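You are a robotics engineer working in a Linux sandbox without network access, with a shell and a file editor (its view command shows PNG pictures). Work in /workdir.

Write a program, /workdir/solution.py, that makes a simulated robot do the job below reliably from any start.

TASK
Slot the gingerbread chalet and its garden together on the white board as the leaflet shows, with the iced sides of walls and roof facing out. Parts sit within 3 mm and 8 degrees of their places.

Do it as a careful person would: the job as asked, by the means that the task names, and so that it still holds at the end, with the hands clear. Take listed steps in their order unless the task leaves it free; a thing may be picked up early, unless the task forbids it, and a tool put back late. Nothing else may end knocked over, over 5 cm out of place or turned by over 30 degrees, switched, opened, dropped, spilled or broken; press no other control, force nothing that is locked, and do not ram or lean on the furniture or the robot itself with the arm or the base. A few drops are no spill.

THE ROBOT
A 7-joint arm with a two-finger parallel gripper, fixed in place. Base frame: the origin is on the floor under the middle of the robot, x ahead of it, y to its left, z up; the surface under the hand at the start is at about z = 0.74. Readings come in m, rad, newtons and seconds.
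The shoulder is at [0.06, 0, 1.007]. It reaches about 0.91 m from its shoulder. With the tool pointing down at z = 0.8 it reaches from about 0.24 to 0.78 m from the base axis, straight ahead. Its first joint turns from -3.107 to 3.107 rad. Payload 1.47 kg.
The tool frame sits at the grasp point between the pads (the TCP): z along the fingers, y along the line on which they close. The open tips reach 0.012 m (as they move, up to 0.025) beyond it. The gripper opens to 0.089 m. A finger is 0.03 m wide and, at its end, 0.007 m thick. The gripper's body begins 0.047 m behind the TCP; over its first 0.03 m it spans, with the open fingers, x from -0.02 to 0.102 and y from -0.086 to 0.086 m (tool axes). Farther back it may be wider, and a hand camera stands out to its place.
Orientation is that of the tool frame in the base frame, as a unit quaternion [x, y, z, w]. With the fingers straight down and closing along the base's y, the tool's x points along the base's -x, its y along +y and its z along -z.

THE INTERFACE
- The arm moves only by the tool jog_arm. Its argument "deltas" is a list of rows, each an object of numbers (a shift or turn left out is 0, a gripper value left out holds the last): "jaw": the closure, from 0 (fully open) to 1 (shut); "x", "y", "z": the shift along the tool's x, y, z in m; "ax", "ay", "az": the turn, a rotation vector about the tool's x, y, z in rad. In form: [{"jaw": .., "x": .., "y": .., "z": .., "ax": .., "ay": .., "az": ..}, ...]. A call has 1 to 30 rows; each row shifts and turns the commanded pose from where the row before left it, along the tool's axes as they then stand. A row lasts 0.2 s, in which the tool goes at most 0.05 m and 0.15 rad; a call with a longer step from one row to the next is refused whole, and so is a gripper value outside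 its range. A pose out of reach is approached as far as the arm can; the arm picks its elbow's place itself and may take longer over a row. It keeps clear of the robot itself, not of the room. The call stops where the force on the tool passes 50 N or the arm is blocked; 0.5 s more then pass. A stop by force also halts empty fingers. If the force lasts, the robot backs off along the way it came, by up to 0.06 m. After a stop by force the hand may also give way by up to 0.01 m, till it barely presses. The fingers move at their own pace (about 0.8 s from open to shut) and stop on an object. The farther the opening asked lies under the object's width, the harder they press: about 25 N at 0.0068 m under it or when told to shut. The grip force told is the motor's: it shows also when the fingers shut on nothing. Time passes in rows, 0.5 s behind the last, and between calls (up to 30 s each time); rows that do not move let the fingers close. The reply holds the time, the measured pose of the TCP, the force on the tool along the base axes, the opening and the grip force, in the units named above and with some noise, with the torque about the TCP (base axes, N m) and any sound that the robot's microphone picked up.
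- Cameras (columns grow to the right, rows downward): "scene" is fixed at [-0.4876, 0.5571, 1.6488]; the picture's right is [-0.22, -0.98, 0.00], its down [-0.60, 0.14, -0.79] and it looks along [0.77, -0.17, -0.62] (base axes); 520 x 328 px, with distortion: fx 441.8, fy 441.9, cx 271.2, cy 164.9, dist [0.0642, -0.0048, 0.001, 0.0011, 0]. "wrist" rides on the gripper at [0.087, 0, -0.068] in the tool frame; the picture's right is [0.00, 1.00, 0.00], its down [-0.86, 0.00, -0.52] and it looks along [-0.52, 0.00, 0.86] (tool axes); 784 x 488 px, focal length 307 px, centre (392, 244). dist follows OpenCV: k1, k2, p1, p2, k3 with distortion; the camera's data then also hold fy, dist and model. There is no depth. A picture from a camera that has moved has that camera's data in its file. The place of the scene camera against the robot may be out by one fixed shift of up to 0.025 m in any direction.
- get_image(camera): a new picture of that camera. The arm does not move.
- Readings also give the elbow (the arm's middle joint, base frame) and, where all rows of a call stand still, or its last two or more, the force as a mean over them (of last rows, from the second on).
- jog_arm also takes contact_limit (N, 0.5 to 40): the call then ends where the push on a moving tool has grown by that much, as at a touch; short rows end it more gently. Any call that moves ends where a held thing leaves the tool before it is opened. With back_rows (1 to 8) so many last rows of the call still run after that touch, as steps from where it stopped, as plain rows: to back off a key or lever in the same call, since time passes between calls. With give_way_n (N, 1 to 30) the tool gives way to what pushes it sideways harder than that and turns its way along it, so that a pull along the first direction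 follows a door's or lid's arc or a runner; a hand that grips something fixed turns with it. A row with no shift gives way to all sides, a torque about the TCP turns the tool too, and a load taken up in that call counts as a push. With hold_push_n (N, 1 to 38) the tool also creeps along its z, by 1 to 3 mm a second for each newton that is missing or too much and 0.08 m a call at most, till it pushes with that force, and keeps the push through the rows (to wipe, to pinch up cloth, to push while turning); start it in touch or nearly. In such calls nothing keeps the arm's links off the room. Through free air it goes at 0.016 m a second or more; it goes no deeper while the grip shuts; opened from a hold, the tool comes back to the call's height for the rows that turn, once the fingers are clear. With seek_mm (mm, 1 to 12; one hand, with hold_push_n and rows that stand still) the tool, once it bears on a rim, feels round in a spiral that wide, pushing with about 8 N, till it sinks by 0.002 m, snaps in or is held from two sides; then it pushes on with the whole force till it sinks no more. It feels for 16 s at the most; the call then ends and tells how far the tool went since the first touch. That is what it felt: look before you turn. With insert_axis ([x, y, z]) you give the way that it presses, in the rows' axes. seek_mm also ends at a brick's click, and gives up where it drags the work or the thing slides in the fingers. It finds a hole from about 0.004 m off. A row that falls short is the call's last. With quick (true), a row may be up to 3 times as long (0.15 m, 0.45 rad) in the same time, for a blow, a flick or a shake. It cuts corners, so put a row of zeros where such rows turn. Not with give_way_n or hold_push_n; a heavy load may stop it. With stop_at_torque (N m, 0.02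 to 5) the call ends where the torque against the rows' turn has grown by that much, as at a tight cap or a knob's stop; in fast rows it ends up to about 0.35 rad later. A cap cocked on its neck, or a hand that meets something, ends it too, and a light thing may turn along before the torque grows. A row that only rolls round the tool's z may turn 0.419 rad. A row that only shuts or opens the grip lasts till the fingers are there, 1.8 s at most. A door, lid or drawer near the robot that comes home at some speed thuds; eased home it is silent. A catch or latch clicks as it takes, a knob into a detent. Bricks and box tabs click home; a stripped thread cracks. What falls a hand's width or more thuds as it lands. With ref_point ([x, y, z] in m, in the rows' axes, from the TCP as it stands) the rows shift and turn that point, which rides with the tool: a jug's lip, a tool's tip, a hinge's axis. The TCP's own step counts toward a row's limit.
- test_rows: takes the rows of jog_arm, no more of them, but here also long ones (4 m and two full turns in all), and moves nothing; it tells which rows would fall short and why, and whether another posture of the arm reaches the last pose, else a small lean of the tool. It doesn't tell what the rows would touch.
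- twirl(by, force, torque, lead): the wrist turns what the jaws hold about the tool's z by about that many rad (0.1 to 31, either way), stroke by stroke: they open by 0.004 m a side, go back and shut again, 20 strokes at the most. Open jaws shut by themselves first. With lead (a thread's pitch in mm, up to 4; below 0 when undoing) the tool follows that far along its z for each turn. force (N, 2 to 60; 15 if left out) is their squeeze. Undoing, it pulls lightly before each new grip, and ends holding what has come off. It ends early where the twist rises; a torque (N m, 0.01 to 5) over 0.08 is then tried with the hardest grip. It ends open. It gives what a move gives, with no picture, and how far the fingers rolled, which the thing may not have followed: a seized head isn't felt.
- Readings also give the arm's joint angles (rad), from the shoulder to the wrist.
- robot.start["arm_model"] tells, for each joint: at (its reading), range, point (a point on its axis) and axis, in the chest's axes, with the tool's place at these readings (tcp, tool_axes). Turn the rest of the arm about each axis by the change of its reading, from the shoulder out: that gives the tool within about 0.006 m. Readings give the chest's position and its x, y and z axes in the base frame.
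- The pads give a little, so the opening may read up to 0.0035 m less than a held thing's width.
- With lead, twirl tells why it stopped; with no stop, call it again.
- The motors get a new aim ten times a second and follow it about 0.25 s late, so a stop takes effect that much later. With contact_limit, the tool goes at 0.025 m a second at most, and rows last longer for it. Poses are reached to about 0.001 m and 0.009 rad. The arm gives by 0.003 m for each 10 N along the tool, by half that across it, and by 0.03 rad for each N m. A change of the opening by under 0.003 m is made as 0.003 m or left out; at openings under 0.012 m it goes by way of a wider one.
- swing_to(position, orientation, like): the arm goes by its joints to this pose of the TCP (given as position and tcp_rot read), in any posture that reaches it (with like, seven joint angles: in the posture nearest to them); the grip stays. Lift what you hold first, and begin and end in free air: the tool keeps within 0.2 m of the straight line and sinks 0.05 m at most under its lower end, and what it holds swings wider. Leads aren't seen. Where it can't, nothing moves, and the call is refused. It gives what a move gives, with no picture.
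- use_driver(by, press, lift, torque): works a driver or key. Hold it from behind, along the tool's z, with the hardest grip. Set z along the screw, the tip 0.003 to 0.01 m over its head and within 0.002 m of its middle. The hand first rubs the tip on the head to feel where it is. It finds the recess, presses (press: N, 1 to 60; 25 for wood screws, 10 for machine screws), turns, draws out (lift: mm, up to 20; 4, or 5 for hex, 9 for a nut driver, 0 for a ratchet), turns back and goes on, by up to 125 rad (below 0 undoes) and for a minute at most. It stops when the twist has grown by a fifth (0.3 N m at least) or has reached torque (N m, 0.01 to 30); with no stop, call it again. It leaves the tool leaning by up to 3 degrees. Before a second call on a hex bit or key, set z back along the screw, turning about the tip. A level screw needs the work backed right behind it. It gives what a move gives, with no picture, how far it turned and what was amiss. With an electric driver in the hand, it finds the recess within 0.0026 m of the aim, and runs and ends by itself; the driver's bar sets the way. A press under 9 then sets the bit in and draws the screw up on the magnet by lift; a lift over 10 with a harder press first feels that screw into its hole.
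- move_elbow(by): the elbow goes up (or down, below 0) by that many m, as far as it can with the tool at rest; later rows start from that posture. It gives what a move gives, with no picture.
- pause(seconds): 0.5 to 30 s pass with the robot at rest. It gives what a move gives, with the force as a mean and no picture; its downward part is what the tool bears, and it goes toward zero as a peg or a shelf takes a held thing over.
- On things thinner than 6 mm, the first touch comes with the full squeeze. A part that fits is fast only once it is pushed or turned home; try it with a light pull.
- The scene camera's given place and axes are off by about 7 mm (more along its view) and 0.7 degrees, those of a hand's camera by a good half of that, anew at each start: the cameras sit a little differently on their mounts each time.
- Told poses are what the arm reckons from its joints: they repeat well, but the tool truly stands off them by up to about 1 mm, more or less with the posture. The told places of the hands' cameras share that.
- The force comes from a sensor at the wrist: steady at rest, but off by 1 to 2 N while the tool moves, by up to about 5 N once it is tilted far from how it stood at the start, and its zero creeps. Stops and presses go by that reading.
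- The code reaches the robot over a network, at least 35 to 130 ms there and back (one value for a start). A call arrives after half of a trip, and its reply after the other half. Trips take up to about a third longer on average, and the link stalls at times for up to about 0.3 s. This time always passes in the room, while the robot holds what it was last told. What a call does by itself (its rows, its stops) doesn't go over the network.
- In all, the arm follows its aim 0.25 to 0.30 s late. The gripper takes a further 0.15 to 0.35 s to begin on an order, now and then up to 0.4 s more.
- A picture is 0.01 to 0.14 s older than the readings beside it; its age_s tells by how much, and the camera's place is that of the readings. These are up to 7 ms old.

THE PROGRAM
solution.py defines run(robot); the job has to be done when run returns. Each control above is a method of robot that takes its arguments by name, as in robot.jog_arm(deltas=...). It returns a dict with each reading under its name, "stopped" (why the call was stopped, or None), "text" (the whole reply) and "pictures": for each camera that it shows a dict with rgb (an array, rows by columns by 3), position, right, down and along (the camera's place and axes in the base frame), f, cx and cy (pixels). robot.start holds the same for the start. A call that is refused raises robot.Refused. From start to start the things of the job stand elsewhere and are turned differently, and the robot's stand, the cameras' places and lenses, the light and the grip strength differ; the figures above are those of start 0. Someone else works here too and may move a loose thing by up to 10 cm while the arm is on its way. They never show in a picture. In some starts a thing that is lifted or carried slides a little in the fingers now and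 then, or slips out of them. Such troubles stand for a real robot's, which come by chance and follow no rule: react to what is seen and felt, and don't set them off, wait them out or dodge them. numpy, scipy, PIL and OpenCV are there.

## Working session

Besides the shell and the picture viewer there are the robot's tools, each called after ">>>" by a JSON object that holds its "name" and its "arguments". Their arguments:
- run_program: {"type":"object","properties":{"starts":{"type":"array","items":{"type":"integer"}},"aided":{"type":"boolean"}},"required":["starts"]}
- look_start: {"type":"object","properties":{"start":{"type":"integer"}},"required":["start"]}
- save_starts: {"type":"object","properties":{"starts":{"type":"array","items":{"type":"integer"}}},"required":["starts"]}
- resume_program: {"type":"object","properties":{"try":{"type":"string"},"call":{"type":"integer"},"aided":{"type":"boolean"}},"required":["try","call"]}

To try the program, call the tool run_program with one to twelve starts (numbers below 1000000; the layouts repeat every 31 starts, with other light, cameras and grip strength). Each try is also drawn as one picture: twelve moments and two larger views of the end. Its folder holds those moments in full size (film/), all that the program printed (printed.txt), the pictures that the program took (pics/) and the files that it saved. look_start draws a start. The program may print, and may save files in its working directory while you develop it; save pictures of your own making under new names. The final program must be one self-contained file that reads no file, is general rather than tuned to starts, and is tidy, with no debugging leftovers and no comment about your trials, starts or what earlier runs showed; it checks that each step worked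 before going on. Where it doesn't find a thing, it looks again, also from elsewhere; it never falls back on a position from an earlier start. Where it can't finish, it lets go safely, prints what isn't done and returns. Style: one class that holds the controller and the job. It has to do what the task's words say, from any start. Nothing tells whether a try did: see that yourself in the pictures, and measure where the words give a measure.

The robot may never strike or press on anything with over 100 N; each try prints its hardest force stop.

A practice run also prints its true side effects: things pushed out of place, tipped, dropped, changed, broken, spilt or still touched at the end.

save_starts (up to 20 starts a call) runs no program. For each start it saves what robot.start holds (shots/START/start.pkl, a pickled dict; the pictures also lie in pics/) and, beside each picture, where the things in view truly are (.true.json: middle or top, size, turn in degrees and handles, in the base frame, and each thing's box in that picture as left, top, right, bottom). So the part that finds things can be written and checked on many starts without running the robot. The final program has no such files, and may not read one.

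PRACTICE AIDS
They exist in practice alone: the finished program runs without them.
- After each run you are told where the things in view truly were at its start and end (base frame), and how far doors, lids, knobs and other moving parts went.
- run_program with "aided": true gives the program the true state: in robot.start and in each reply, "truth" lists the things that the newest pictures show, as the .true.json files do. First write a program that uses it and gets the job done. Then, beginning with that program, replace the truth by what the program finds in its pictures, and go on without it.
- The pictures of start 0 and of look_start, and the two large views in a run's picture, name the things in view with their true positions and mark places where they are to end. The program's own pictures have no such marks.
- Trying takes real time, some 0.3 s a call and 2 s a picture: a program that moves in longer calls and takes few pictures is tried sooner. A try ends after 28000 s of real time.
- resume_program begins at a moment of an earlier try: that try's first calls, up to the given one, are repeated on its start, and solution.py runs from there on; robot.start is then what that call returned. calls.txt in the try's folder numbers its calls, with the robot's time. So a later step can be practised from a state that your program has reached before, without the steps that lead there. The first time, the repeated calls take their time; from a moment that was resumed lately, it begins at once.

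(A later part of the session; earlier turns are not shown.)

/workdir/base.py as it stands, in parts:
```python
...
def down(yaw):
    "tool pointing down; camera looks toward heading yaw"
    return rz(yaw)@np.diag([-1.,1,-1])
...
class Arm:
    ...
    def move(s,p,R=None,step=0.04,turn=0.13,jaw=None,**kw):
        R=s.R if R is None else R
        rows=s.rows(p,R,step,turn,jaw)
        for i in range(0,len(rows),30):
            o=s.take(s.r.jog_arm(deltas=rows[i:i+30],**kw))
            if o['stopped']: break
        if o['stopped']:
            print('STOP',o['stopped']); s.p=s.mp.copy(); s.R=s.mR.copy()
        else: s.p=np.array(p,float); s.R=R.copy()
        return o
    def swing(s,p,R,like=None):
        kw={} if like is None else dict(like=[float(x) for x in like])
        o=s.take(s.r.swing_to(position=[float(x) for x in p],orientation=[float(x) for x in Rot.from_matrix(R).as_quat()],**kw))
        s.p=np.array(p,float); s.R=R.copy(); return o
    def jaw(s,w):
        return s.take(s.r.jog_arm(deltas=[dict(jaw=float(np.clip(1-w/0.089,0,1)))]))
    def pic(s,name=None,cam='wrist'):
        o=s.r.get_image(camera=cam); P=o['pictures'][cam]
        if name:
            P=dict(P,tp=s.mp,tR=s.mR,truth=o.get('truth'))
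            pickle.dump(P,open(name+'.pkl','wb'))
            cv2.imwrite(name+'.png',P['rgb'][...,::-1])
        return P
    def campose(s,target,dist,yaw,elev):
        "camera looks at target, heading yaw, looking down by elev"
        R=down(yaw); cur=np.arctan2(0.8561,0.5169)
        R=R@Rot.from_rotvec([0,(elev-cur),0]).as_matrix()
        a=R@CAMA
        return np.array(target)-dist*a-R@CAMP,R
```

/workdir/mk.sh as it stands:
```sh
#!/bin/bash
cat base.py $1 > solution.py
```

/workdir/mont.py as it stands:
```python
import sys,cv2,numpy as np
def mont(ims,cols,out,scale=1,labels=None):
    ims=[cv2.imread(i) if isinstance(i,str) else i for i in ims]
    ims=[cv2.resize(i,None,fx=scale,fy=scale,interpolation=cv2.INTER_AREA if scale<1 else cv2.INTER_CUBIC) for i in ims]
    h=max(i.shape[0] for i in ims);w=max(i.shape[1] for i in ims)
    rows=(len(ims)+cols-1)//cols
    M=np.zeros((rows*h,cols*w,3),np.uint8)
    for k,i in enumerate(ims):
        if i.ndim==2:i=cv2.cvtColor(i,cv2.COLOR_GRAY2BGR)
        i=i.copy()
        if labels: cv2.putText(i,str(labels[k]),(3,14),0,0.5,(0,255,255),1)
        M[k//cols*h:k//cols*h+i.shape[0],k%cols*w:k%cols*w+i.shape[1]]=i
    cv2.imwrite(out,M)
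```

View /workdir/runs/004_start1/film.png

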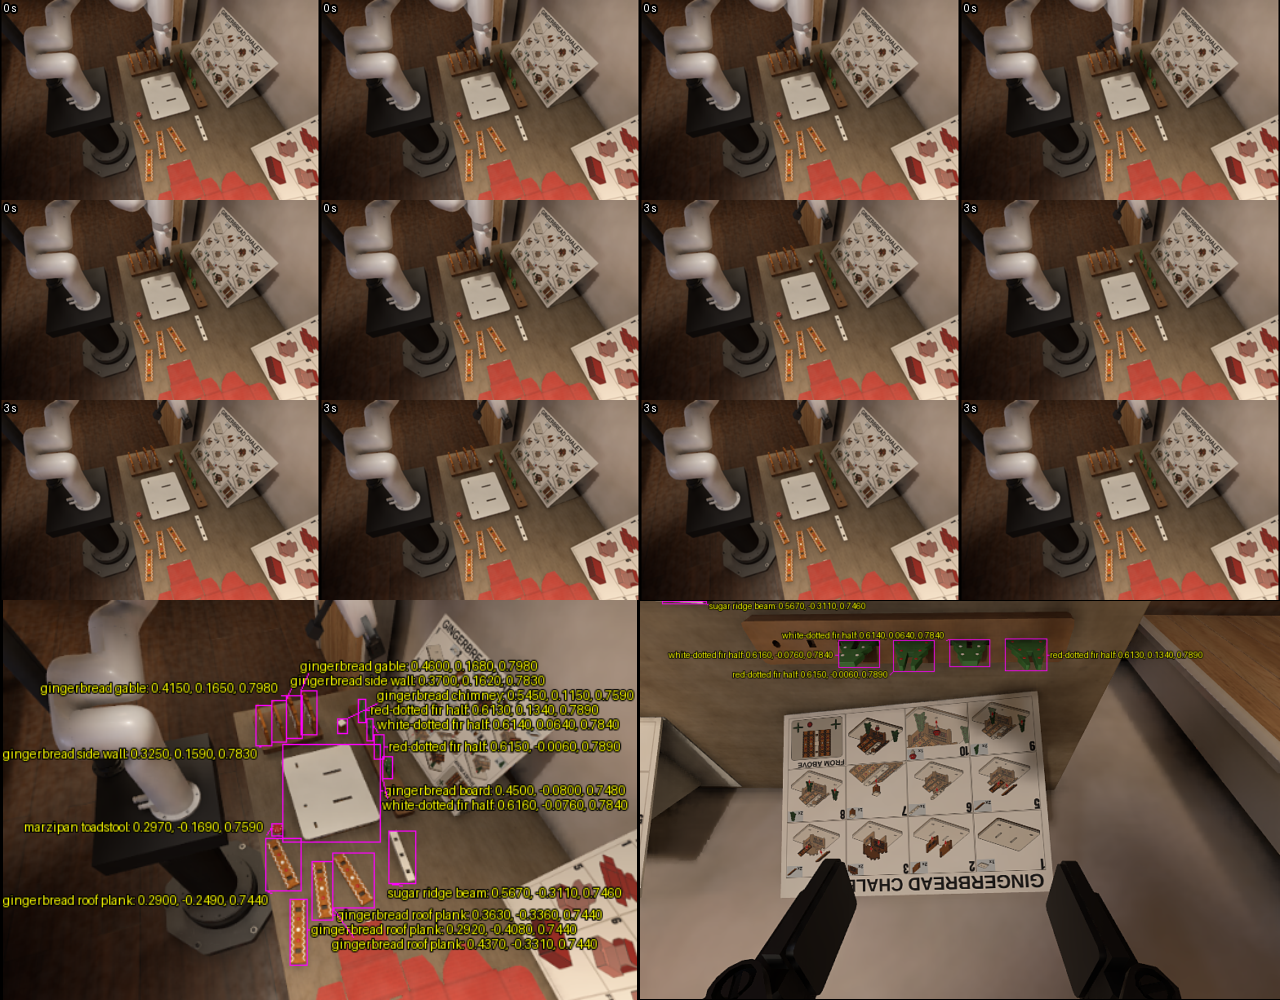

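```bash
cd /workdir; cat > e2.py <<'E'
def run(robot):
    a=Arm(robot)
    o=a.move([0.45,0.0,1.05],down(0))
    k=0
    for f,el,d in ((0.70,30,0.16),(0.42,30,0.16),(0.2,42,0.16)):
      ys=(0.06,-0.14) if k%4==0 else (-0.14,0.06)
      for y in ys:
        x0=0.72-(y+0.04)*0.1
        p,R=a.campose([x0+0.155*f,y,0.74+0.265*f],d,0.1,np.radians(el))
        o=a.move(p,R); a.pic(f'leaf{k}'); k+=1
    a.move([0.5,0.0,1.0],down(0))
    # board
    p,R=a.campose([0.45,-0.08,0.756],0.22,0,np.radians(90)); a.move(p,R); a.pic('board')
    p,R=a.campose([0.613,0.10,0.79],0.15,0,np.radians(40)); a.move(p,R); a.pic('fir1')
    p,R=a.campose([0.613,-0.06,0.79],0.15,0,np.radians(40)); a.move(p,R); a.pic('fir2')
    a.move([0.45,-0.1,0.95],down(0))
    p,R=a.campose([0.567,-0.311,0.75],0.15,0,np.radians(80)); a.move(p,R); a.pic('beam')
    p,R=a.campose([0.40,-0.333,0.75],0.15,0,np.radians(90)); a.move(p,R); a.pic('plank')
    a.move([0.45,-0.1,0.95],down(0))
    p,R=a.campose([0.545,0.115,0.76],0.17,0,np.radians(50)); a.move(p+[0,0,0.1],R); a.pic('chim')
E
./mk.sh e2.py
```

```text
(no output)
```

>>> {"name": "run_program", "arguments": {"starts": [1]}}

```text
start 1: the program ran to its end; ended at 34 s after 28 calls; force stops 0; side effects: none; picture: runs/005_start1/film.png
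truly, at the start (base frame, m): gingerbread board middle [0.45, -0.08, 0.748], turned -89.0 degrees; gingerbread side wall middle [0.325, 0.159, 0.783], turned -86.0 degrees; gingerbread gable middle [0.415, 0.165, 0.798], turned -86.0 degrees; gingerbread side wall middle [0.37, 0.162, 0.783], turned -86.0 degrees; gingerbread gable middle [0.46, 0.168, 0.798], turned -86.0 degrees; gingerbread roof plank middle [0.292, -0.408, 0.744], turned 167.0 degrees; gingerbread roof plank middle [0.363, -0.336, 0.744], turned -7.0 degrees; gingerbread roof plank middle [0.29, -0.249, 0.744], turned 11.0 degrees; gingerbread roof plank middle [0.437, -0.331, 0.744], turned -166.0 degrees; sugar ridge beam middle [0.567, -0.311, 0.746], turned -2.0 degrees; red-dotted fir half middle [0.613, 0.134, 0.789], turned -89.0 degrees; white-dotted fir half middle [0.614, 0.064, 0.784], turned -89.0 degrees; red-dotted fir half middle [0.615, -0.006, 0.789], turned -89.0 degrees; white-dotted fir half middle [0.616, -0.076, 0.784], turned -89.0 degrees; gingerbread chimney middle [0.545, 0.115, 0.759], turned 111.0 degrees; marzipan toadstool middle [0.297, -0.169, 0.759], turned -85.0 degrees
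truly, at the end (base frame, m): gingerbread board middle [0.45, -0.08, 0.748], turned -89.0 degrees; gingerbread side wall middle [0.325, 0.159, 0.783], turned -86.0 degrees; gingerbread gable middle [0.415, 0.165, 0.798], turned -86.0 degrees; gingerbread side wall middle [0.37, 0.162, 0.783], turned -86.0 degrees; gingerbread gable middle [0.46, 0.168, 0.798], turned -86.0 degrees; gingerbread roof plank middle [0.292, -0.408, 0.744], turned 167.0 degrees; gingerbread roof plank middle [0.363, -0.336, 0.744], turned -7.0 degrees; gingerbread roof plank middle [0.29, -0.249, 0.744], turned 11.0 degrees; gingerbread roof plank middle [0.437, -0.331, 0.744], turned -166.0 degrees; sugar ridge beam middle [0.567, -0.311, 0.746], turned -2.0 degrees; red-dotted fir half middle [0.613, 0.134, 0.789], turned -89.0 degrees; white-dotted fir half middle [0.614, 0.064, 0.784], turned -89.0 degrees; red-dotted fir half middle [0.615, -0.006, 0.789], turned -89.0 degrees; white-dotted fir half middle [0.616, -0.076, 0.784], turned -89.0 degrees; gingerbread chimney middle [0.545, 0.115, 0.759], turned 111.0 degrees; marzipan toadstool middle [0.297, -0.169, 0.759], turned -85.0 degrees
```

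```bash
cd /workdir; python3 -c "
from mont import *
R='runs/005_start1/'
f=lambda n:cv2.imread(R+n+'.png')[::-1,::-1]
mont([f('leaf0'),f('leaf1'),f('leaf3'),f('leaf2'),f('leaf4'),f('leaf5')],2,'v/a.png',1.0)
mont([f(n) for n in 'board fir1 fir2 beam plank chim'.split()],2,'v/b.png',1.0)
"
```

```text
(no output)
```

View /workdir/v/a.png

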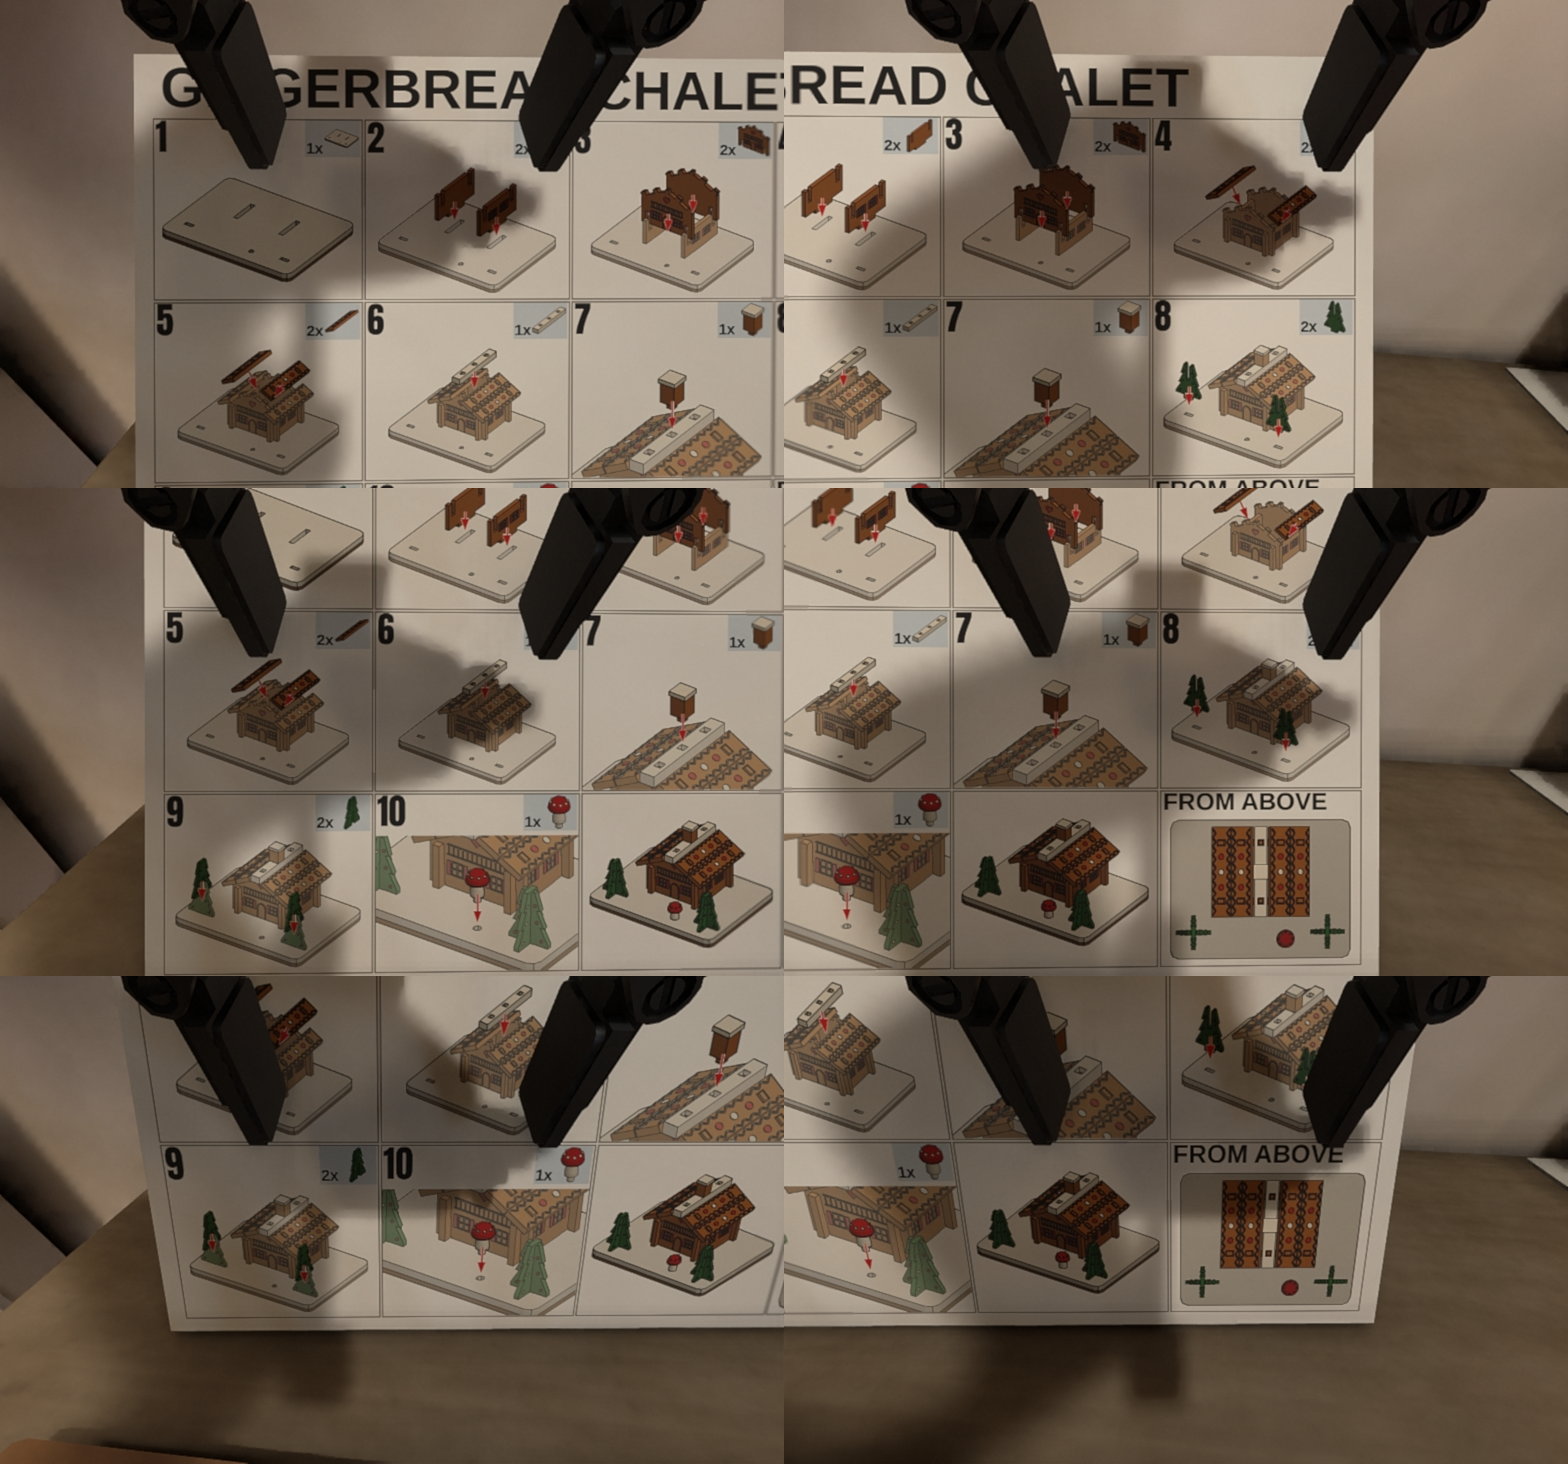

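View /workdir/v/b.png

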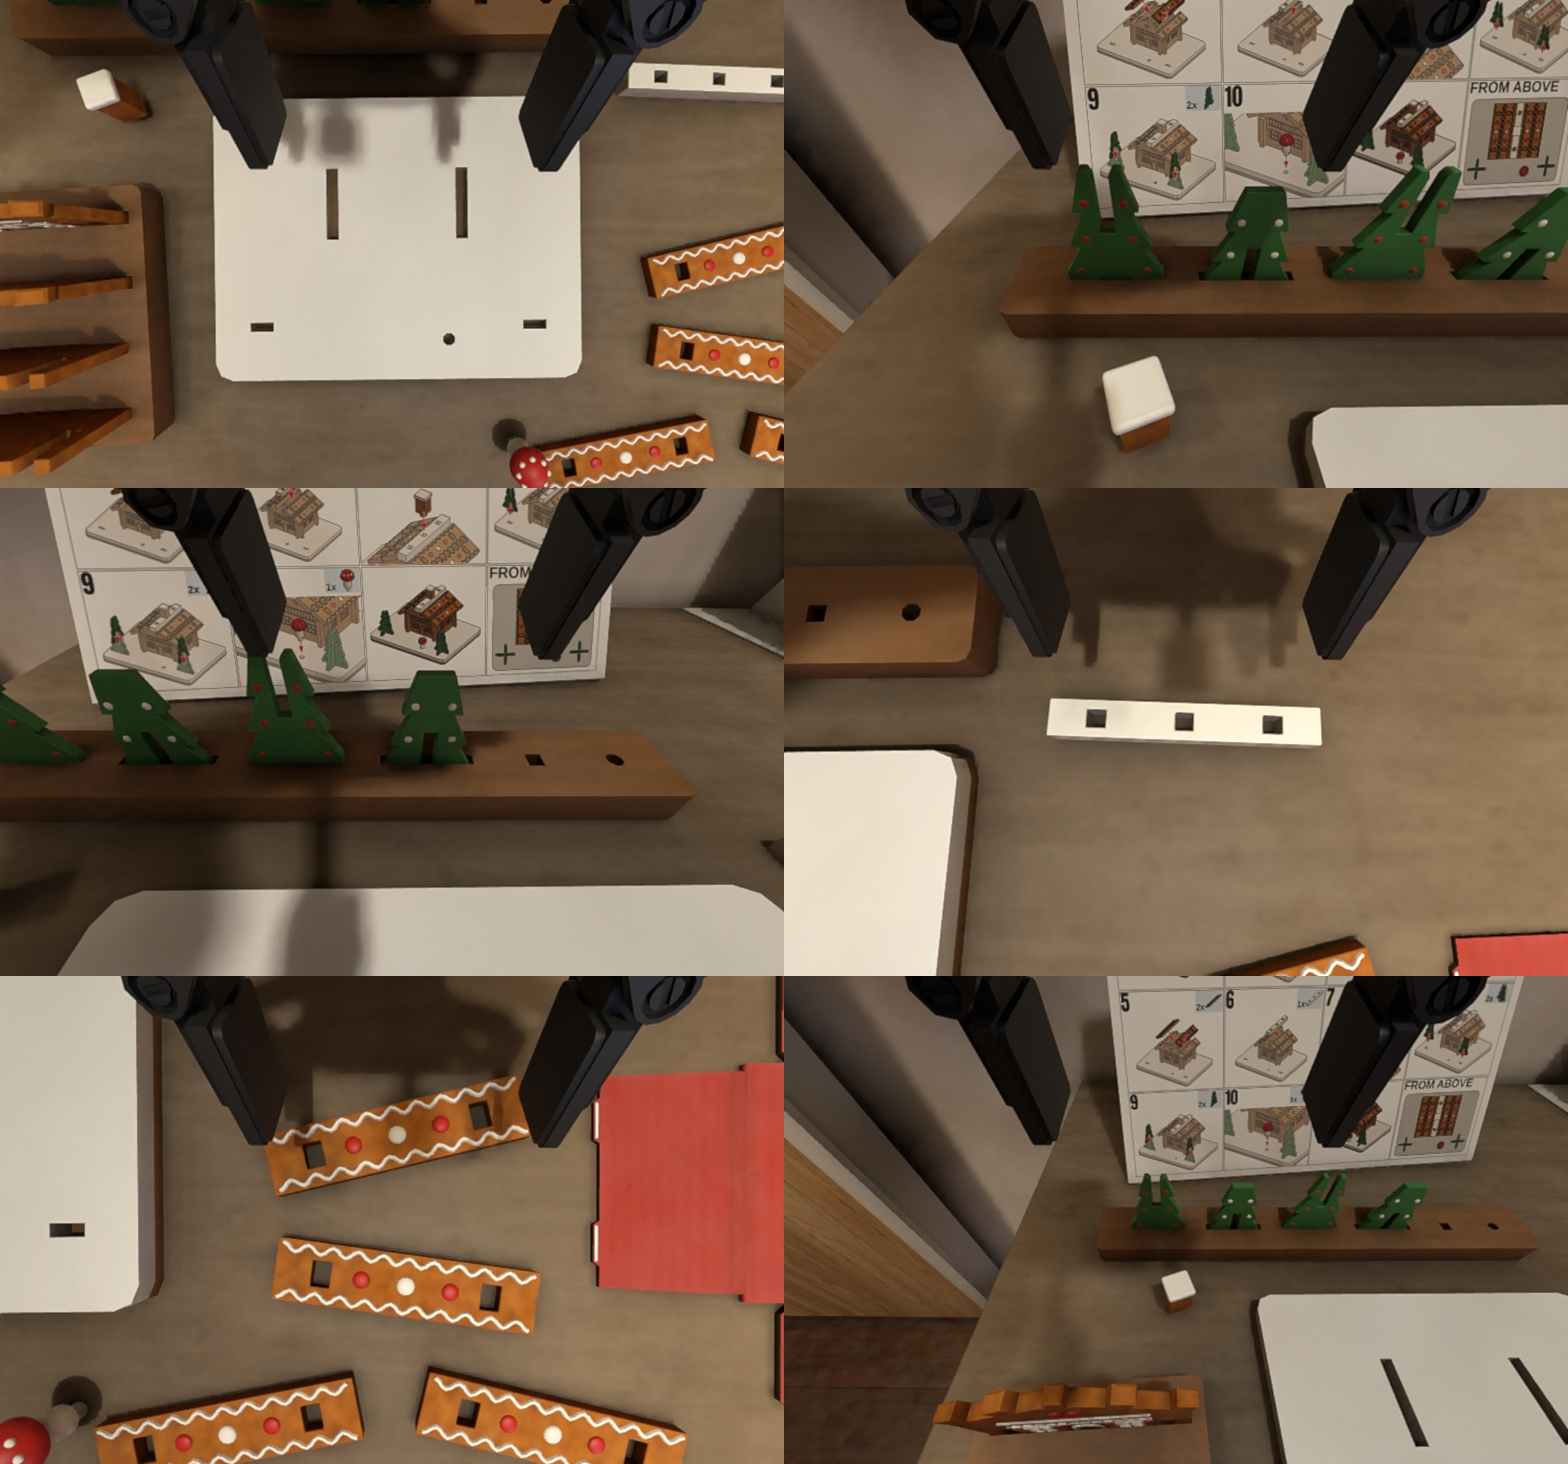

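```bash
cd /workdir; python3 - <<'E'
import pickle,numpy as np
for s in range(31):
    d=pickle.load(open(f'shots/{s}/start.pkl','rb'))
    w=d['pictures']['wrist'];sc=d['pictures']['scene']
    print(s,w['f'],w['cx'],w['cy'],w.get('dist'),w['rgb'].shape,'|',sc['position'].round(2),sc['f'],sc['rgb'].shape,'|',np.round(d['position'],2),np.round(d['joint angles'],1))
E
cat > e3.py <<'E'
def run(robot):
    a=Arm(robot)
    a.move([0.45,0.0,1.0],down(0))
    for i,(t,d,yaw,el) in enumerate([([0.325,0.159,0.785],0.15,0,45),([0.39,0.163,0.80],0.2,0,60),([0.39,0.163,0.80],0.2,0,90),([0.39,0.163,0.80],0.2,90,50)]):
        p,R=a.campose(t,d,np.radians(yaw),np.radians(el)); a.move(p,R); a.pic(f'rack{i}')
    a.move([0.40,0.16,0.95],down(np.radians(94)))
    # wall
    def take(c,yaw,zg):
        R=down(np.radians(yaw))
        a.move([c[0],c[1],0.90],R,jaw=0.7)
        a.move([c[0],c[1],zg],R,step=0.02)
        a.pic(f'pre{a.n}')
        o=a.jaw(0.0); print(o['opening'],o['finger_force'],o['ft_force'])
        o=a.move([c[0],c[1],0.90],R,step=0.01); print(o['opening'],o['finger_force'],o['ft_force'])
        a.pic(f'held{a.n}'); a.n+=1
    def lay(x,y,h,name):
        R=down(np.radians(94))
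        a.move([x,y,0.90],R)
        a.move([x,y,0.756+h+0.004],R,step=0.02)
        R2=Rot.from_rotvec([0,0.5,0]).as_matrix()@R
        b=np.array([x,y,0.756+0.004])
        a.move(b+Rot.from_rotvec([0,0.5,0]).as_matrix()@[0,0,h],R2)
        a.jaw(0.08)
        a.move(a.p+[0,0,0.1])
    take([0.325,0.159],94,0.80)
    lay(0.44,-0.015,0.047,'w')
    take([0.415,0.165],94,0.828)
    lay(0.42,-0.145,0.076,'g')
    for i,(t,d,yaw,el) in enumerate([([0.47,-0.015,0.76],0.14,90,90),([0.47,-0.145,0.76],0.14,90,90),([0.47,-0.08,0.76],0.2,45,60),([0.39,0.163,0.76],0.2,60,90)]):
        p,R=a.campose(t,d,np.radians(yaw),np.radians(el)); a.move(p,R); a.pic(f'flat{i}')
E
./mk.sh e3.py
```

```text
0 306.6 392.0 244.0 None (488, 784, 3) | [-0.49  0.56  1.65] 441.8 (328, 520, 3) | [0.45 0.08 0.98] [ 1.6 -0.7 -1.1  2.2 -0.7  1.4 -2.4]
1 306.6 392.0 244.0 None (488, 784, 3) | [ 0.31 -0.6   1.59] 302.3 (328, 520, 3) | [ 0.46 -0.04  0.99] [ 1.4  1.1 -2.   2.1  0.9  1.6  2.3]
2 306.6 392.0 244.0 None (488, 784, 3) | [0.   0.53 1.6 ] 331.6 (328, 520, 3) | [0.47 0.22 1.01] [ 0.5 -0.1  0.   2.   0.   1.2 -2.7]
3 306.6 392.0 244.0 None (488, 784, 3) | [-0.2   0.44  1.53] 361.1 (328, 520, 3) | [0.44 0.3  1.05] [ 0.6  0.   0.   1.8 -0.   1.3 -2.5]
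4 306.6 392.0 244.0 None (488, 784, 3) | [ 0.45 -0.3   1.37] 343.0 (328, 520, 3) | [0.19 0.49 1.06] [ 1.3  0.1  0.   1.7  0.   1.4 -1.8]
5 306.6 392.0 244.0 None (488, 784, 3) | [-0.59  0.54  1.69] 441.8 (328, 520, 3) | [0.41 0.34 1.05] [ 0.7  0.   0.   1.8  0.   1.4 -2.4]
6 306.6 392.0 244.0 None (488, 784, 3) | [ 0.47 -0.25  1.45] 357.1 (328, 520, 3) | [0.18 0.49 1.09] [ 1.3  0.1  0.   1.6 -0.   1.5 -1.8]
7 306.6 392.0 244.0 None (488, 784, 3) | [-0.23  0.45  1.45] 374.9 (328, 520, 3) | [0.47 0.01 1.07] [ 1.5 -0.7 -1.1  1.9 -0.6  1.6 -2.6]
8 306.6 392.0 244.0 None (488, 784, 3) | [-0.16  0.56  1.53] 338.6 (328, 520, 3) | [ 0.46 -0.06  0.99] [-1.7 -0.9  1.1  2.2  0.8  1.5  2.3]
9 306.6 392.0 244.0 None (488, 784, 3) | [-0.06  0.59  1.55] 345.7 (328, 520, 3) | [0.43 0.29 1.08] [ 0.6 -0.   0.   1.8  0.   1.4 -2.5]
10 306.6 392.0 244.0 None (488, 784, 3) | [ 0.52 -0.25  1.55] 349.8 (328, 520, 3) | [0.1  0.41 1.06] [ 1.5 -0.2  0.   2.  -0.   1.3 -1.7]
11 306.6 392.0 244.0 None (488, 784, 3) | [-0.21  0.39  1.5 ] 342.7 (328, 520, 3) | [0.41 0.33 1.05] [ 0.8  0.   0.   1.8  0.   1.3 -2.4]
12 306.6 392.0 244.0 None (488, 784, 3) | [-0.15  0.57  1.46] 370.3 (328, 520, 3) | [ 0.46 -0.08  1.06] [-1.7 -0.8  1.   2.   0.7  1.6  2.4]
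13 306.6 392.0 244.0 None (488, 784, 3) | [ 0.44 -0.33  1.37] 395.2 (328, 520, 3) | [0.12 0.48 1.01] [ 1.4  0.   0.   1.9  0.   1.2 -1.7]
14 306.6 392.0 244.0 None (488, 784, 3) | [ 0.12 -0.52  1.49] 399.8 (328, 520, 3) | [0.36 0.17 1.08] [ 1.  -0.5 -0.4  2.1 -0.2  1.5 -2.5]
15 306.6 392.0 244.0 None (488, 784, 3) | [-0.39  0.48  1.36] 402.3 (328, 520, 3) | [0.45 0.29 1.  ] [ 0.6  0.   0.1  1.9 -0.   1.2 -2.5]
16 306.6 392.0 244.0 None (488, 784, 3) | [-0.08  0.41  1.54] 359.7 (328, 520, 3) | [0.44 0.03 1.05] [ 1.4 -0.8 -1.   2.1 -0.6  1.6 -2.5]
17 306.6 392.0 244.0 None (488, 784, 3) | [ 0.43 -0.12  1.61] 402.4 (328, 520, 3) | [0.1  0.44 0.99] [ 1.5 -0.1  0.   2.1  0.   1.1 -1.7]
18 306.6 392.0 244.0 None (488, 784, 3) | [ 0.52 -0.26  1.53] 353.1 (328, 520, 3) | [0.19 0.45 1.  ] [ 1.3 -0.   0.   2.   0.   1.2 -1.9]
19 306.6 392.0 244.0 None (488, 784, 3) | [ 0.52 -0.25  1.45] 339.6 (328, 520, 3) | [0.22 0.45 1.03] [ 1.2 -0.   0.   1.9  0.   1.3 -1.9]
20 306.6 392.0 244.0 None (488, 784, 3) | [-0.23  0.36  1.53] 342.1 (328, 520, 3) | [0.42 0.32 1.05] [ 0.7 -0.   0.   1.8  0.   1.3 -2.4]
21 306.6 392.0 244.0 None (488, 784, 3) | [0.11 0.45 1.57] 347.1 (328, 520, 3) | [ 0.49 -0.21  0.98] [-0.2  0.  -0.3  2.   0.   1.1  2.7]
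22 306.6 392.0 244.0 None (488, 784, 3) | [ 0.1  -0.6   1.38] 375.8 (328, 520, 3) | [0.44 0.13 0.99] [ 1.6 -0.6 -1.1  2.2 -0.6  1.3 -2.3]
23 306.6 392.0 244.0 None (488, 784, 3) | [-0.03  0.61  1.51] 331.5 (328, 520, 3) | [0.37 0.14 1.02] [ 1.2 -0.6 -0.6  2.3 -0.3  1.3 -2.4]
24 306.6 392.0 244.0 None (488, 784, 3) | [-0.06  0.41  1.59] 332.3 (328, 520, 3) | [ 0.51 -0.03  1.03] [ 1.6 -0.6 -1.3  1.9 -0.6  1.5 -2.7]
25 306.6 392.0 244.0 None (488, 784, 3) | [ 0.46 -0.34  1.36] 398.9 (328, 520, 3) | [0.09 0.39 1.03] [ 1.5 -0.3  0.   2.2  0.   1.3 -1.7]
26 306.6 392.0 244.0 None (488, 784, 3) | [-0.15  0.44  1.49] 424.1 (328, 520, 3) | [0.41 0.21 1.03] [ 1.1 -0.3 -0.5  2.1 -0.1  1.3 -2.5]
27 306.6 392.0 244.0 None (488, 784, 3) | [ 0.09 -0.46  1.6 ] 372.9 (328, 520, 3) | [0.46 0.27 1.03] [ 0.5  0.   0.   1.8  0.   1.3 -2.6]
28 306.6 392.0 244.0 None (488, 784, 3) | [0.2  0.57 1.55] 340.9 (328, 520, 3) | [ 0.46 -0.07  1.01] [-1.7 -0.9  1.1  2.1  0.8  1.5  2.3]
29 306.6 392.0 244.0 None (488, 784, 3) | [ 0.15 -0.4   1.58] 380.2 (328, 520, 3) | [0.32 0.29 0.98] [ 0.8 -0.3  0.   2.3  0.   1.1 -2.3]
30 306.6 392.0 244.0 None (488, 784, 3) | [ 0.58 -0.43  1.34] 403.5 (328, 520, 3) | [0.19 0.42 0.98] [ 1.2 -0.1  0.   2.1  0.   1.1 -1.9]
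```

>>> {"name": "run_program", "arguments": {"starts": [1], "aided": true}}

```text
start 1: the program ran to its end; ended at 49 s after 40 calls; force stops 0; side effects: none; picture: runs/006_start1/film.png
truly, at the start (base frame, m): gingerbread board middle [0.45, -0.08, 0.748], turned -89.0 degrees; gingerbread side wall middle [0.325, 0.159, 0.783], turned -86.0 degrees; gingerbread gable middle [0.415, 0.165, 0.798], turned -86.0 degrees; gingerbread side wall middle [0.37, 0.162, 0.783], turned -86.0 degrees; gingerbread gable middle [0.46, 0.168, 0.798], turned -86.0 degrees; gingerbread roof plank middle [0.292, -0.408, 0.744], turned 167.0 degrees; gingerbread roof plank middle [0.363, -0.336, 0.744], turned -7.0 degrees; gingerbread roof plank middle [0.29, -0.249, 0.744], turned 11.0 degrees; gingerbread roof plank middle [0.437, -0.331, 0.744], turned -166.0 degrees; sugar ridge beam middle [0.567, -0.311, 0.746], turned -2.0 degrees; red-dotted fir half middle [0.613, 0.134, 0.789], turned -89.0 degrees; white-dotted fir half middle [0.614, 0.064, 0.784], turned -89.0 degrees; red-dotted fir half middle [0.615, -0.006, 0.789], turned -89.0 degrees; white-dotted fir half middle [0.616, -0.076, 0.784], turned -89.0 degrees; gingerbread chimney middle [0.545, 0.115, 0.759], turned 111.0 degrees; marzipan toadstool middle [0.297, -0.169, 0.759], turned -85.0 degrees
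truly, at the end (base frame, m): gingerbread board middle [0.45, -0.08, 0.748], turned -89.0 degrees; gingerbread side wall middle [0.325, 0.159, 0.783], turned -86.0 degrees; gingerbread gable middle [0.415, 0.165, 0.798], turned -86.0 degrees; gingerbread side wall middle [0.37, 0.162, 0.783], turned -86.0 degrees; gingerbread gable middle [0.46, 0.167, 0.798], turned -86.0 degrees; gingerbread roof plank middle [0.292, -0.408, 0.744], turned 167.0 degrees; gingerbread roof plank middle [0.363, -0.336, 0.744], turned -7.0 degrees; gingerbread roof plank middle [0.29, -0.249, 0.744], turned 11.0 degrees; gingerbread roof plank middle [0.437, -0.331, 0.744], turned -166.0 degrees; sugar ridge beam middle [0.567, -0.311, 0.746], turned -2.0 degrees; red-dotted fir half middle [0.613, 0.134, 0.789], turned -89.0 degrees; white-dotted fir half middle [0.614, 0.064, 0.784], turned -89.0 degrees; red-dotted fir half middle [0.615, -0.006, 0.789], turned -89.0 degrees; white-dotted fir half middle [0.616, -0.076, 0.784], turned -89.0 degrees; gingerbread chimney middle [0.545, 0.115, 0.759], turned 111.0 degrees; marzipan toadstool middle [0.297, -0.169, 0.759], turned -85.0 degrees
0.0 22.7 [-0.4, 0.7, 4.9]
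0.0 22.5 [-0.1, 0.1, -0.3]
0.0 22.3 [-0.4, 0.1, -0.1]
0.0 22.5 [-0.4, 0.3, -0.3]
```

```bash
cd /workdir; python3 -c "
from mont import *
R='runs/006_start1/'
f=lambda n:cv2.imread(R+n+'.png')[::-1,::-1]
mont([f(n) for n in 'rack0 rack1 rack2 rack3 pre0 held0'.split()],2,'v/b.png',1.0)
import pickle
for n in 'rack0 rack1 rack2 rack3 pre0 held0'.split():
    P=pickle.load(open(R+n+'.pkl','rb'));print(P['tp'],P['tR'][:,0],P['tR'][:,2])
"
```

```text
[0.343  0.131  0.8736] [-0.9799926   0.00377989 -0.19899803] [ 0.19899003 -0.00238993 -0.9799986 ]
[0.4017 0.1344 0.9289] [-0.99807186  0.0039342   0.06194416] [-0.06193617  0.00212195 -0.99807786]
[0.4552 0.1339 0.9205] [-8.35282731e-01 -7.67894031e-04  5.49820125e-01] [-0.54981213 -0.00440539 -0.83527673]
[0.4161 0.1024 0.9242] [-0.00335741 -0.98746568 -0.15779818] [-0.04226737  0.15779818 -0.98656637]
[0.3479 0.1309 0.8328] [ 0.06914607 -0.99758993 -0.00575817] [-0.04395132  0.00272008 -0.99902997]
[0.3504 0.1304 0.9271] [ 0.06918937 -0.99759471 -0.00419851] [-0.0396668   0.00145418 -0.9992119 ]
```

View /workdir/v/b.png

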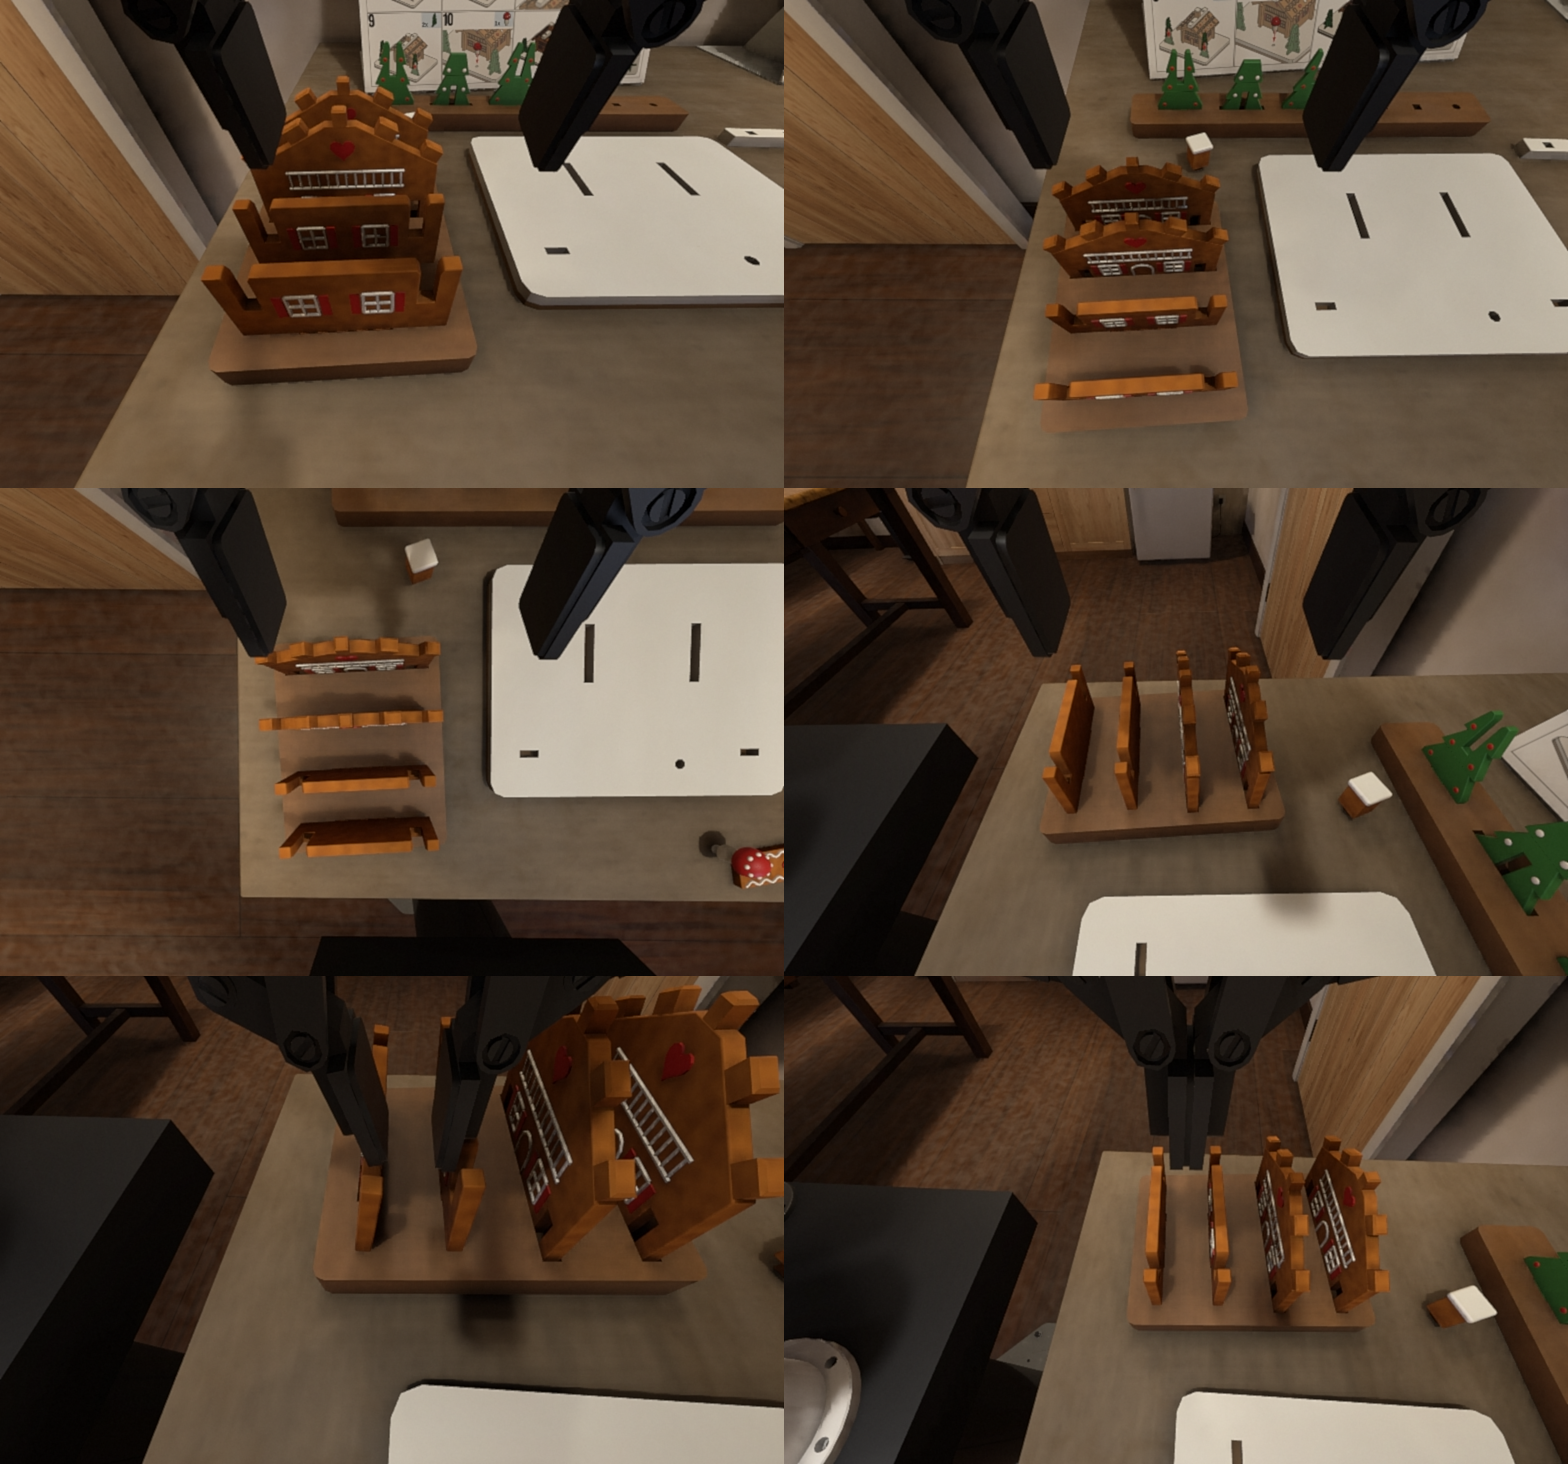

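```bash
cd /workdir; python3 - <<'E'
import re
s=open('base.py').read()
s=s.replace("""        else: s.p=np.array(p,float); s.R=R.copy()
""","""        elif np.linalg.norm(s.mp-p)>0.004:
            print('SHORT',s.mp-p,o['text'].split('chest')[0][-300:]); s.p=s.mp.copy(); s.R=s.mR.copy()
        else: s.p=np.array(p,float); s.R=R.copy()
""")
open('base.py','w').write(s)
E
cat > e4.py <<'E'
def run(robot):
    np.set_printoptions(precision=2,suppress=True,linewidth=150)
    a=Arm(robot)
    def st(tag,o=None):
        o=o or a.o
        print(tag,'t',o['t'],'dp',(a.mp-a.p)*1000,'dr',Rot.from_matrix(a.mR@a.R.T).as_rotvec()*1000,'F',o['ft_force'],o['wrist_torque'],o['opening'],o['finger_force'],np.array(o['joint angles']))
    a.move([0.45,0.0,1.0],down(0)); st('a')
    p,R=a.campose([0.325,0.159,0.785],0.15,0,np.radians(45)); a.move(p,R)
    a.move([0.45,0.0,1.0],down(0)); st('b')
    a.swing([0.45,-0.08,0.85],down(np.radians(90)),like=[0,0,0,1.5,0,1.5,1.5]); st('swing'); print(a.o['text'])
    for i in range(4):
        a.take(robot.jog_arm(deltas=[{}])); st('zero')
    for i in range(4):
        a.move(a.p+[0.0003,0,0]); st('tiny')
    a.move([0.42,-0.08,0.80]); st('c')
    for w in (0.089,0.06,0.04,0.031,0.018,0.008,0.0):
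        a.jaw(w)
        a.move([0.42,-0.08,0.786]); st(f'w{w}'); 
        o=a.move([0.42,-0.08,0.76],step=0.001,contact_limit=3); print(a.mp,o['ft_force'],o['stopped'])
        o=a.take(robot.pause(seconds=0.5)); print('  ',a.mp,o['ft_force'])
        if w==0.0:
            print(o['text'])
            for i in range(3):
                a.move(a.p-[0,0,0.001]); st('push')
                a.take(robot.jog_arm(deltas=[{},{},{}])); st('zero')
        a.move([0.42,-0.08,0.80]); st('up')
        a.pic(f'jaw{int(w*1000)}')
E
./mk.sh e4.py
```

```text
(no output)
```

>>> {"name": "run_program", "arguments": {"starts": [1], "aided": true}}

```text
start 1: the program ran to its end; ended at 69 s after 61 calls; force stops 0; side effects: none; picture: runs/007_start1/film.png
truly, at the start (base frame, m): gingerbread board middle [0.45, -0.08, 0.748], turned -89.0 degrees; gingerbread side wall middle [0.325, 0.159, 0.783], turned -86.0 degrees; gingerbread gable middle [0.415, 0.165, 0.798], turned -86.0 degrees; gingerbread side wall middle [0.37, 0.162, 0.783], turned -86.0 degrees; gingerbread gable middle [0.46, 0.168, 0.798], turned -86.0 degrees; gingerbread roof plank middle [0.292, -0.408, 0.744], turned 167.0 degrees; gingerbread roof plank middle [0.363, -0.336, 0.744], turned -7.0 degrees; gingerbread roof plank middle [0.29, -0.249, 0.744], turned 11.0 degrees; gingerbread roof plank middle [0.437, -0.331, 0.744], turned -166.0 degrees; sugar ridge beam middle [0.567, -0.311, 0.746], turned -2.0 degrees; red-dotted fir half middle [0.613, 0.134, 0.789], turned -89.0 degrees; white-dotted fir half middle [0.614, 0.064, 0.784], turned -89.0 degrees; red-dotted fir half middle [0.615, -0.006, 0.789], turned -89.0 degrees; white-dotted fir half middle [0.616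, -0.076, 0.784], turned -89.0 degrees; gingerbread chimney middle [0.545, 0.115, 0.759], turned 111.0 degrees; marzipan toadstool middle [0.297, -0.169, 0.759], turned -85.0 degrees
truly, at the end (base frame, m): gingerbread board middle [0.45, -0.08, 0.748], turned -89.0 degrees; gingerbread roof plank middle [0.292, -0.408, 0.744], turned 167.0 degrees; gingerbread roof plank middle [0.363, -0.336, 0.744], turned -7.0 degrees; gingerbread roof plank middle [0.29, -0.249, 0.744], turned 11.0 degrees; gingerbread roof plank middle [0.437, -0.331, 0.744], turned -166.0 degrees; sugar ridge beam middle [0.567, -0.311, 0.746], turned -2.0 degrees; red-dotted fir half middle [0.613, 0.134, 0.789], turned -89.0 degrees; white-dotted fir half middle [0.614, 0.064, 0.784], turned -89.0 degrees; red-dotted fir half middle [0.615, -0.006, 0.789], turned -89.0 degrees; white-dotted fir half middle [0.616, -0.076, 0.784], turned -89.0 degrees; gingerbread chimney middle [0.545, 0.115, 0.759], turned 111.0 degrees; marzipan toadstool middle [0.297, -0.169, 0.759], turned -85.0 degrees; fir holder middle [0.615, -0.011, 0.751], turned -89.0 degrees; wall holder middle [0.392, 0.163, 0.751], turned -86.0 degrees; gingerbread leaflet middle [0.808, -0.026, 0.873], turned -84.0 degrees; red mailer left inner wall middle [0.416, -0.467, 0.741], turned to 0.0 degrees (shut 90.0, open 0.0)
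truly, parts that move: red mailer left inner wall turns from 90 (shut) to 0 (open) degrees: 0 at the start, 0 to 0 on the way, 0 at the end
01  2.62 -0.    0.49  1.36]
STOP stopped in row 7: the force on the tool changed by as much as was asked; the commanded pose now lies on the row's line, as far along as the tool got
[ 0.42 -0.08  0.78] [-0.4, 0.5, 1.3] stopped in row 7: the force on the tool changed by as much as was asked; the commanded pose now lies on the row's line, as far along as the tool got
   [ 0.42 -0.08  0.78] [-0.3, 0.1, 0.4]
up t 56.5 dp [-0.8 -0.3  0.7] dr [ 1.41 -1.42  0.  ] F [-0.2, 0.0, 0.0] [0.01, -0.02, 0.0] 0.008 0.1 [-0.22 -0.01  0.    2.61 -0.    0.54  1.36]
w0.0 t 58.7 dp [-0.4 -0.2 -0.4] dr [0. 0. 0.] F [-0.2, 0.1, 0.2] [-0.01, -0.03, 0.0] 0.0 22.7 [-0.22  0.04  0.    2.62 -0.    0.49  1.36]
STOP stopped in row 10: the force on the tool changed by as much as was asked; the commanded pose now lies on the row's line, as far along as the tool got
[ 0.42 -0.08  0.78] [-0.1, 0.1, 0.4] stopped in row 10: the force on the tool changed by as much as was asked; the commanded pose now lies on the row's line, as far along as the tool got
   [ 0.42 -0.08  0.78] [-0.2, 0.2, 0.3]
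t: 62.2
position: [0.4199, -0.0803, 0.7808]
tcp_rot: [-0.706, 0.708, -0.001, -0.001]
ft_force: [-0.2, 0.2, 0.3]
mean force: [-0.26, 0.16, 0.5]
wrist_torque: [-0.02, -0.03, 0.01]
opening: 0.0
finger_force: 22.6
joint angles: [-0.222, 0.051, 0.002, 2.618, -0.003, 0.473, 1.356]
elbow: [0.126, -0.015, 1.297]
chest position: [-0.0001, -0.0, 1.0071]
chest axes: [[1.0, 0.0, 0.0], [0.0, 1.0, 0.0], [0.0, 0.0, 1.0]]
push t 63.2 dp [0.1 0.  0.8] dr [ 2.83 -0.    0.  ] F [-0.2, 0.2, 1.7] [0.0, 0.0, 0.0] 0.0 22.3 [-0.22  0.05  0.    2.62 -0.    0.47  1.35]
zero t 64.4 dp [-0.2  0.   0.8] dr [ 2.83 -0.    0.  ] F [-4.6, 1.3, 12.7] [0.09, 0.11, 0.09] 0.0 22.6 [-0.22  0.05  0.    2.62 -0.    0.47  1.35]
push t 65.2 dp [-0.2  0.   1.8] dr [ 2.83 -0.    0.  ] F [-2.0, 0.6, 6.0] [0.02, 0.04, 0.02] 0.0 22.1 [-0.22  0.05  0.    2.62 -0.    0.47  1.35]
zero t 66.5 dp [-0.2  0.   1.8] dr [ 2.83 -0.    0.  ] F [-2.0, 0.5, 6.0] [0.04, 0.03, 0.01] 0.0 22.8 [-0.22  0.05  0.    2.62 -0.    0.47  1.35]
push t 67.3 dp [-0.2  0.   2.8] dr [ 2.83 -0.    0.  ] F [-2.7, 0.6, 8.3] [0.05, 0.08, 0.02] 0.0 22.2 [-0.22  0.05  0.    2.62 -0.    0.47  1.35]
zero t 68.5 dp [-0.2  0.   2.8] dr [ 2.83 -0.    0.  ] F [-3.0, 0.7, 8.4] [0.04, 0.06, 0.03] 0.0 22.9 [-0.22  0.05  0.    2.62 -0.    0.47  1.35]
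up t 69.3 dp [-1.  -0.3 -0.1] dr [ 1.41 -1.42  0.  ] F [-0.1, 0.0, -0.1] [0.02, -0.01, 0.01] 0.0 22.9 [-0.22 -0.01  0.    2.61 -0.    0.54  1.36]
```

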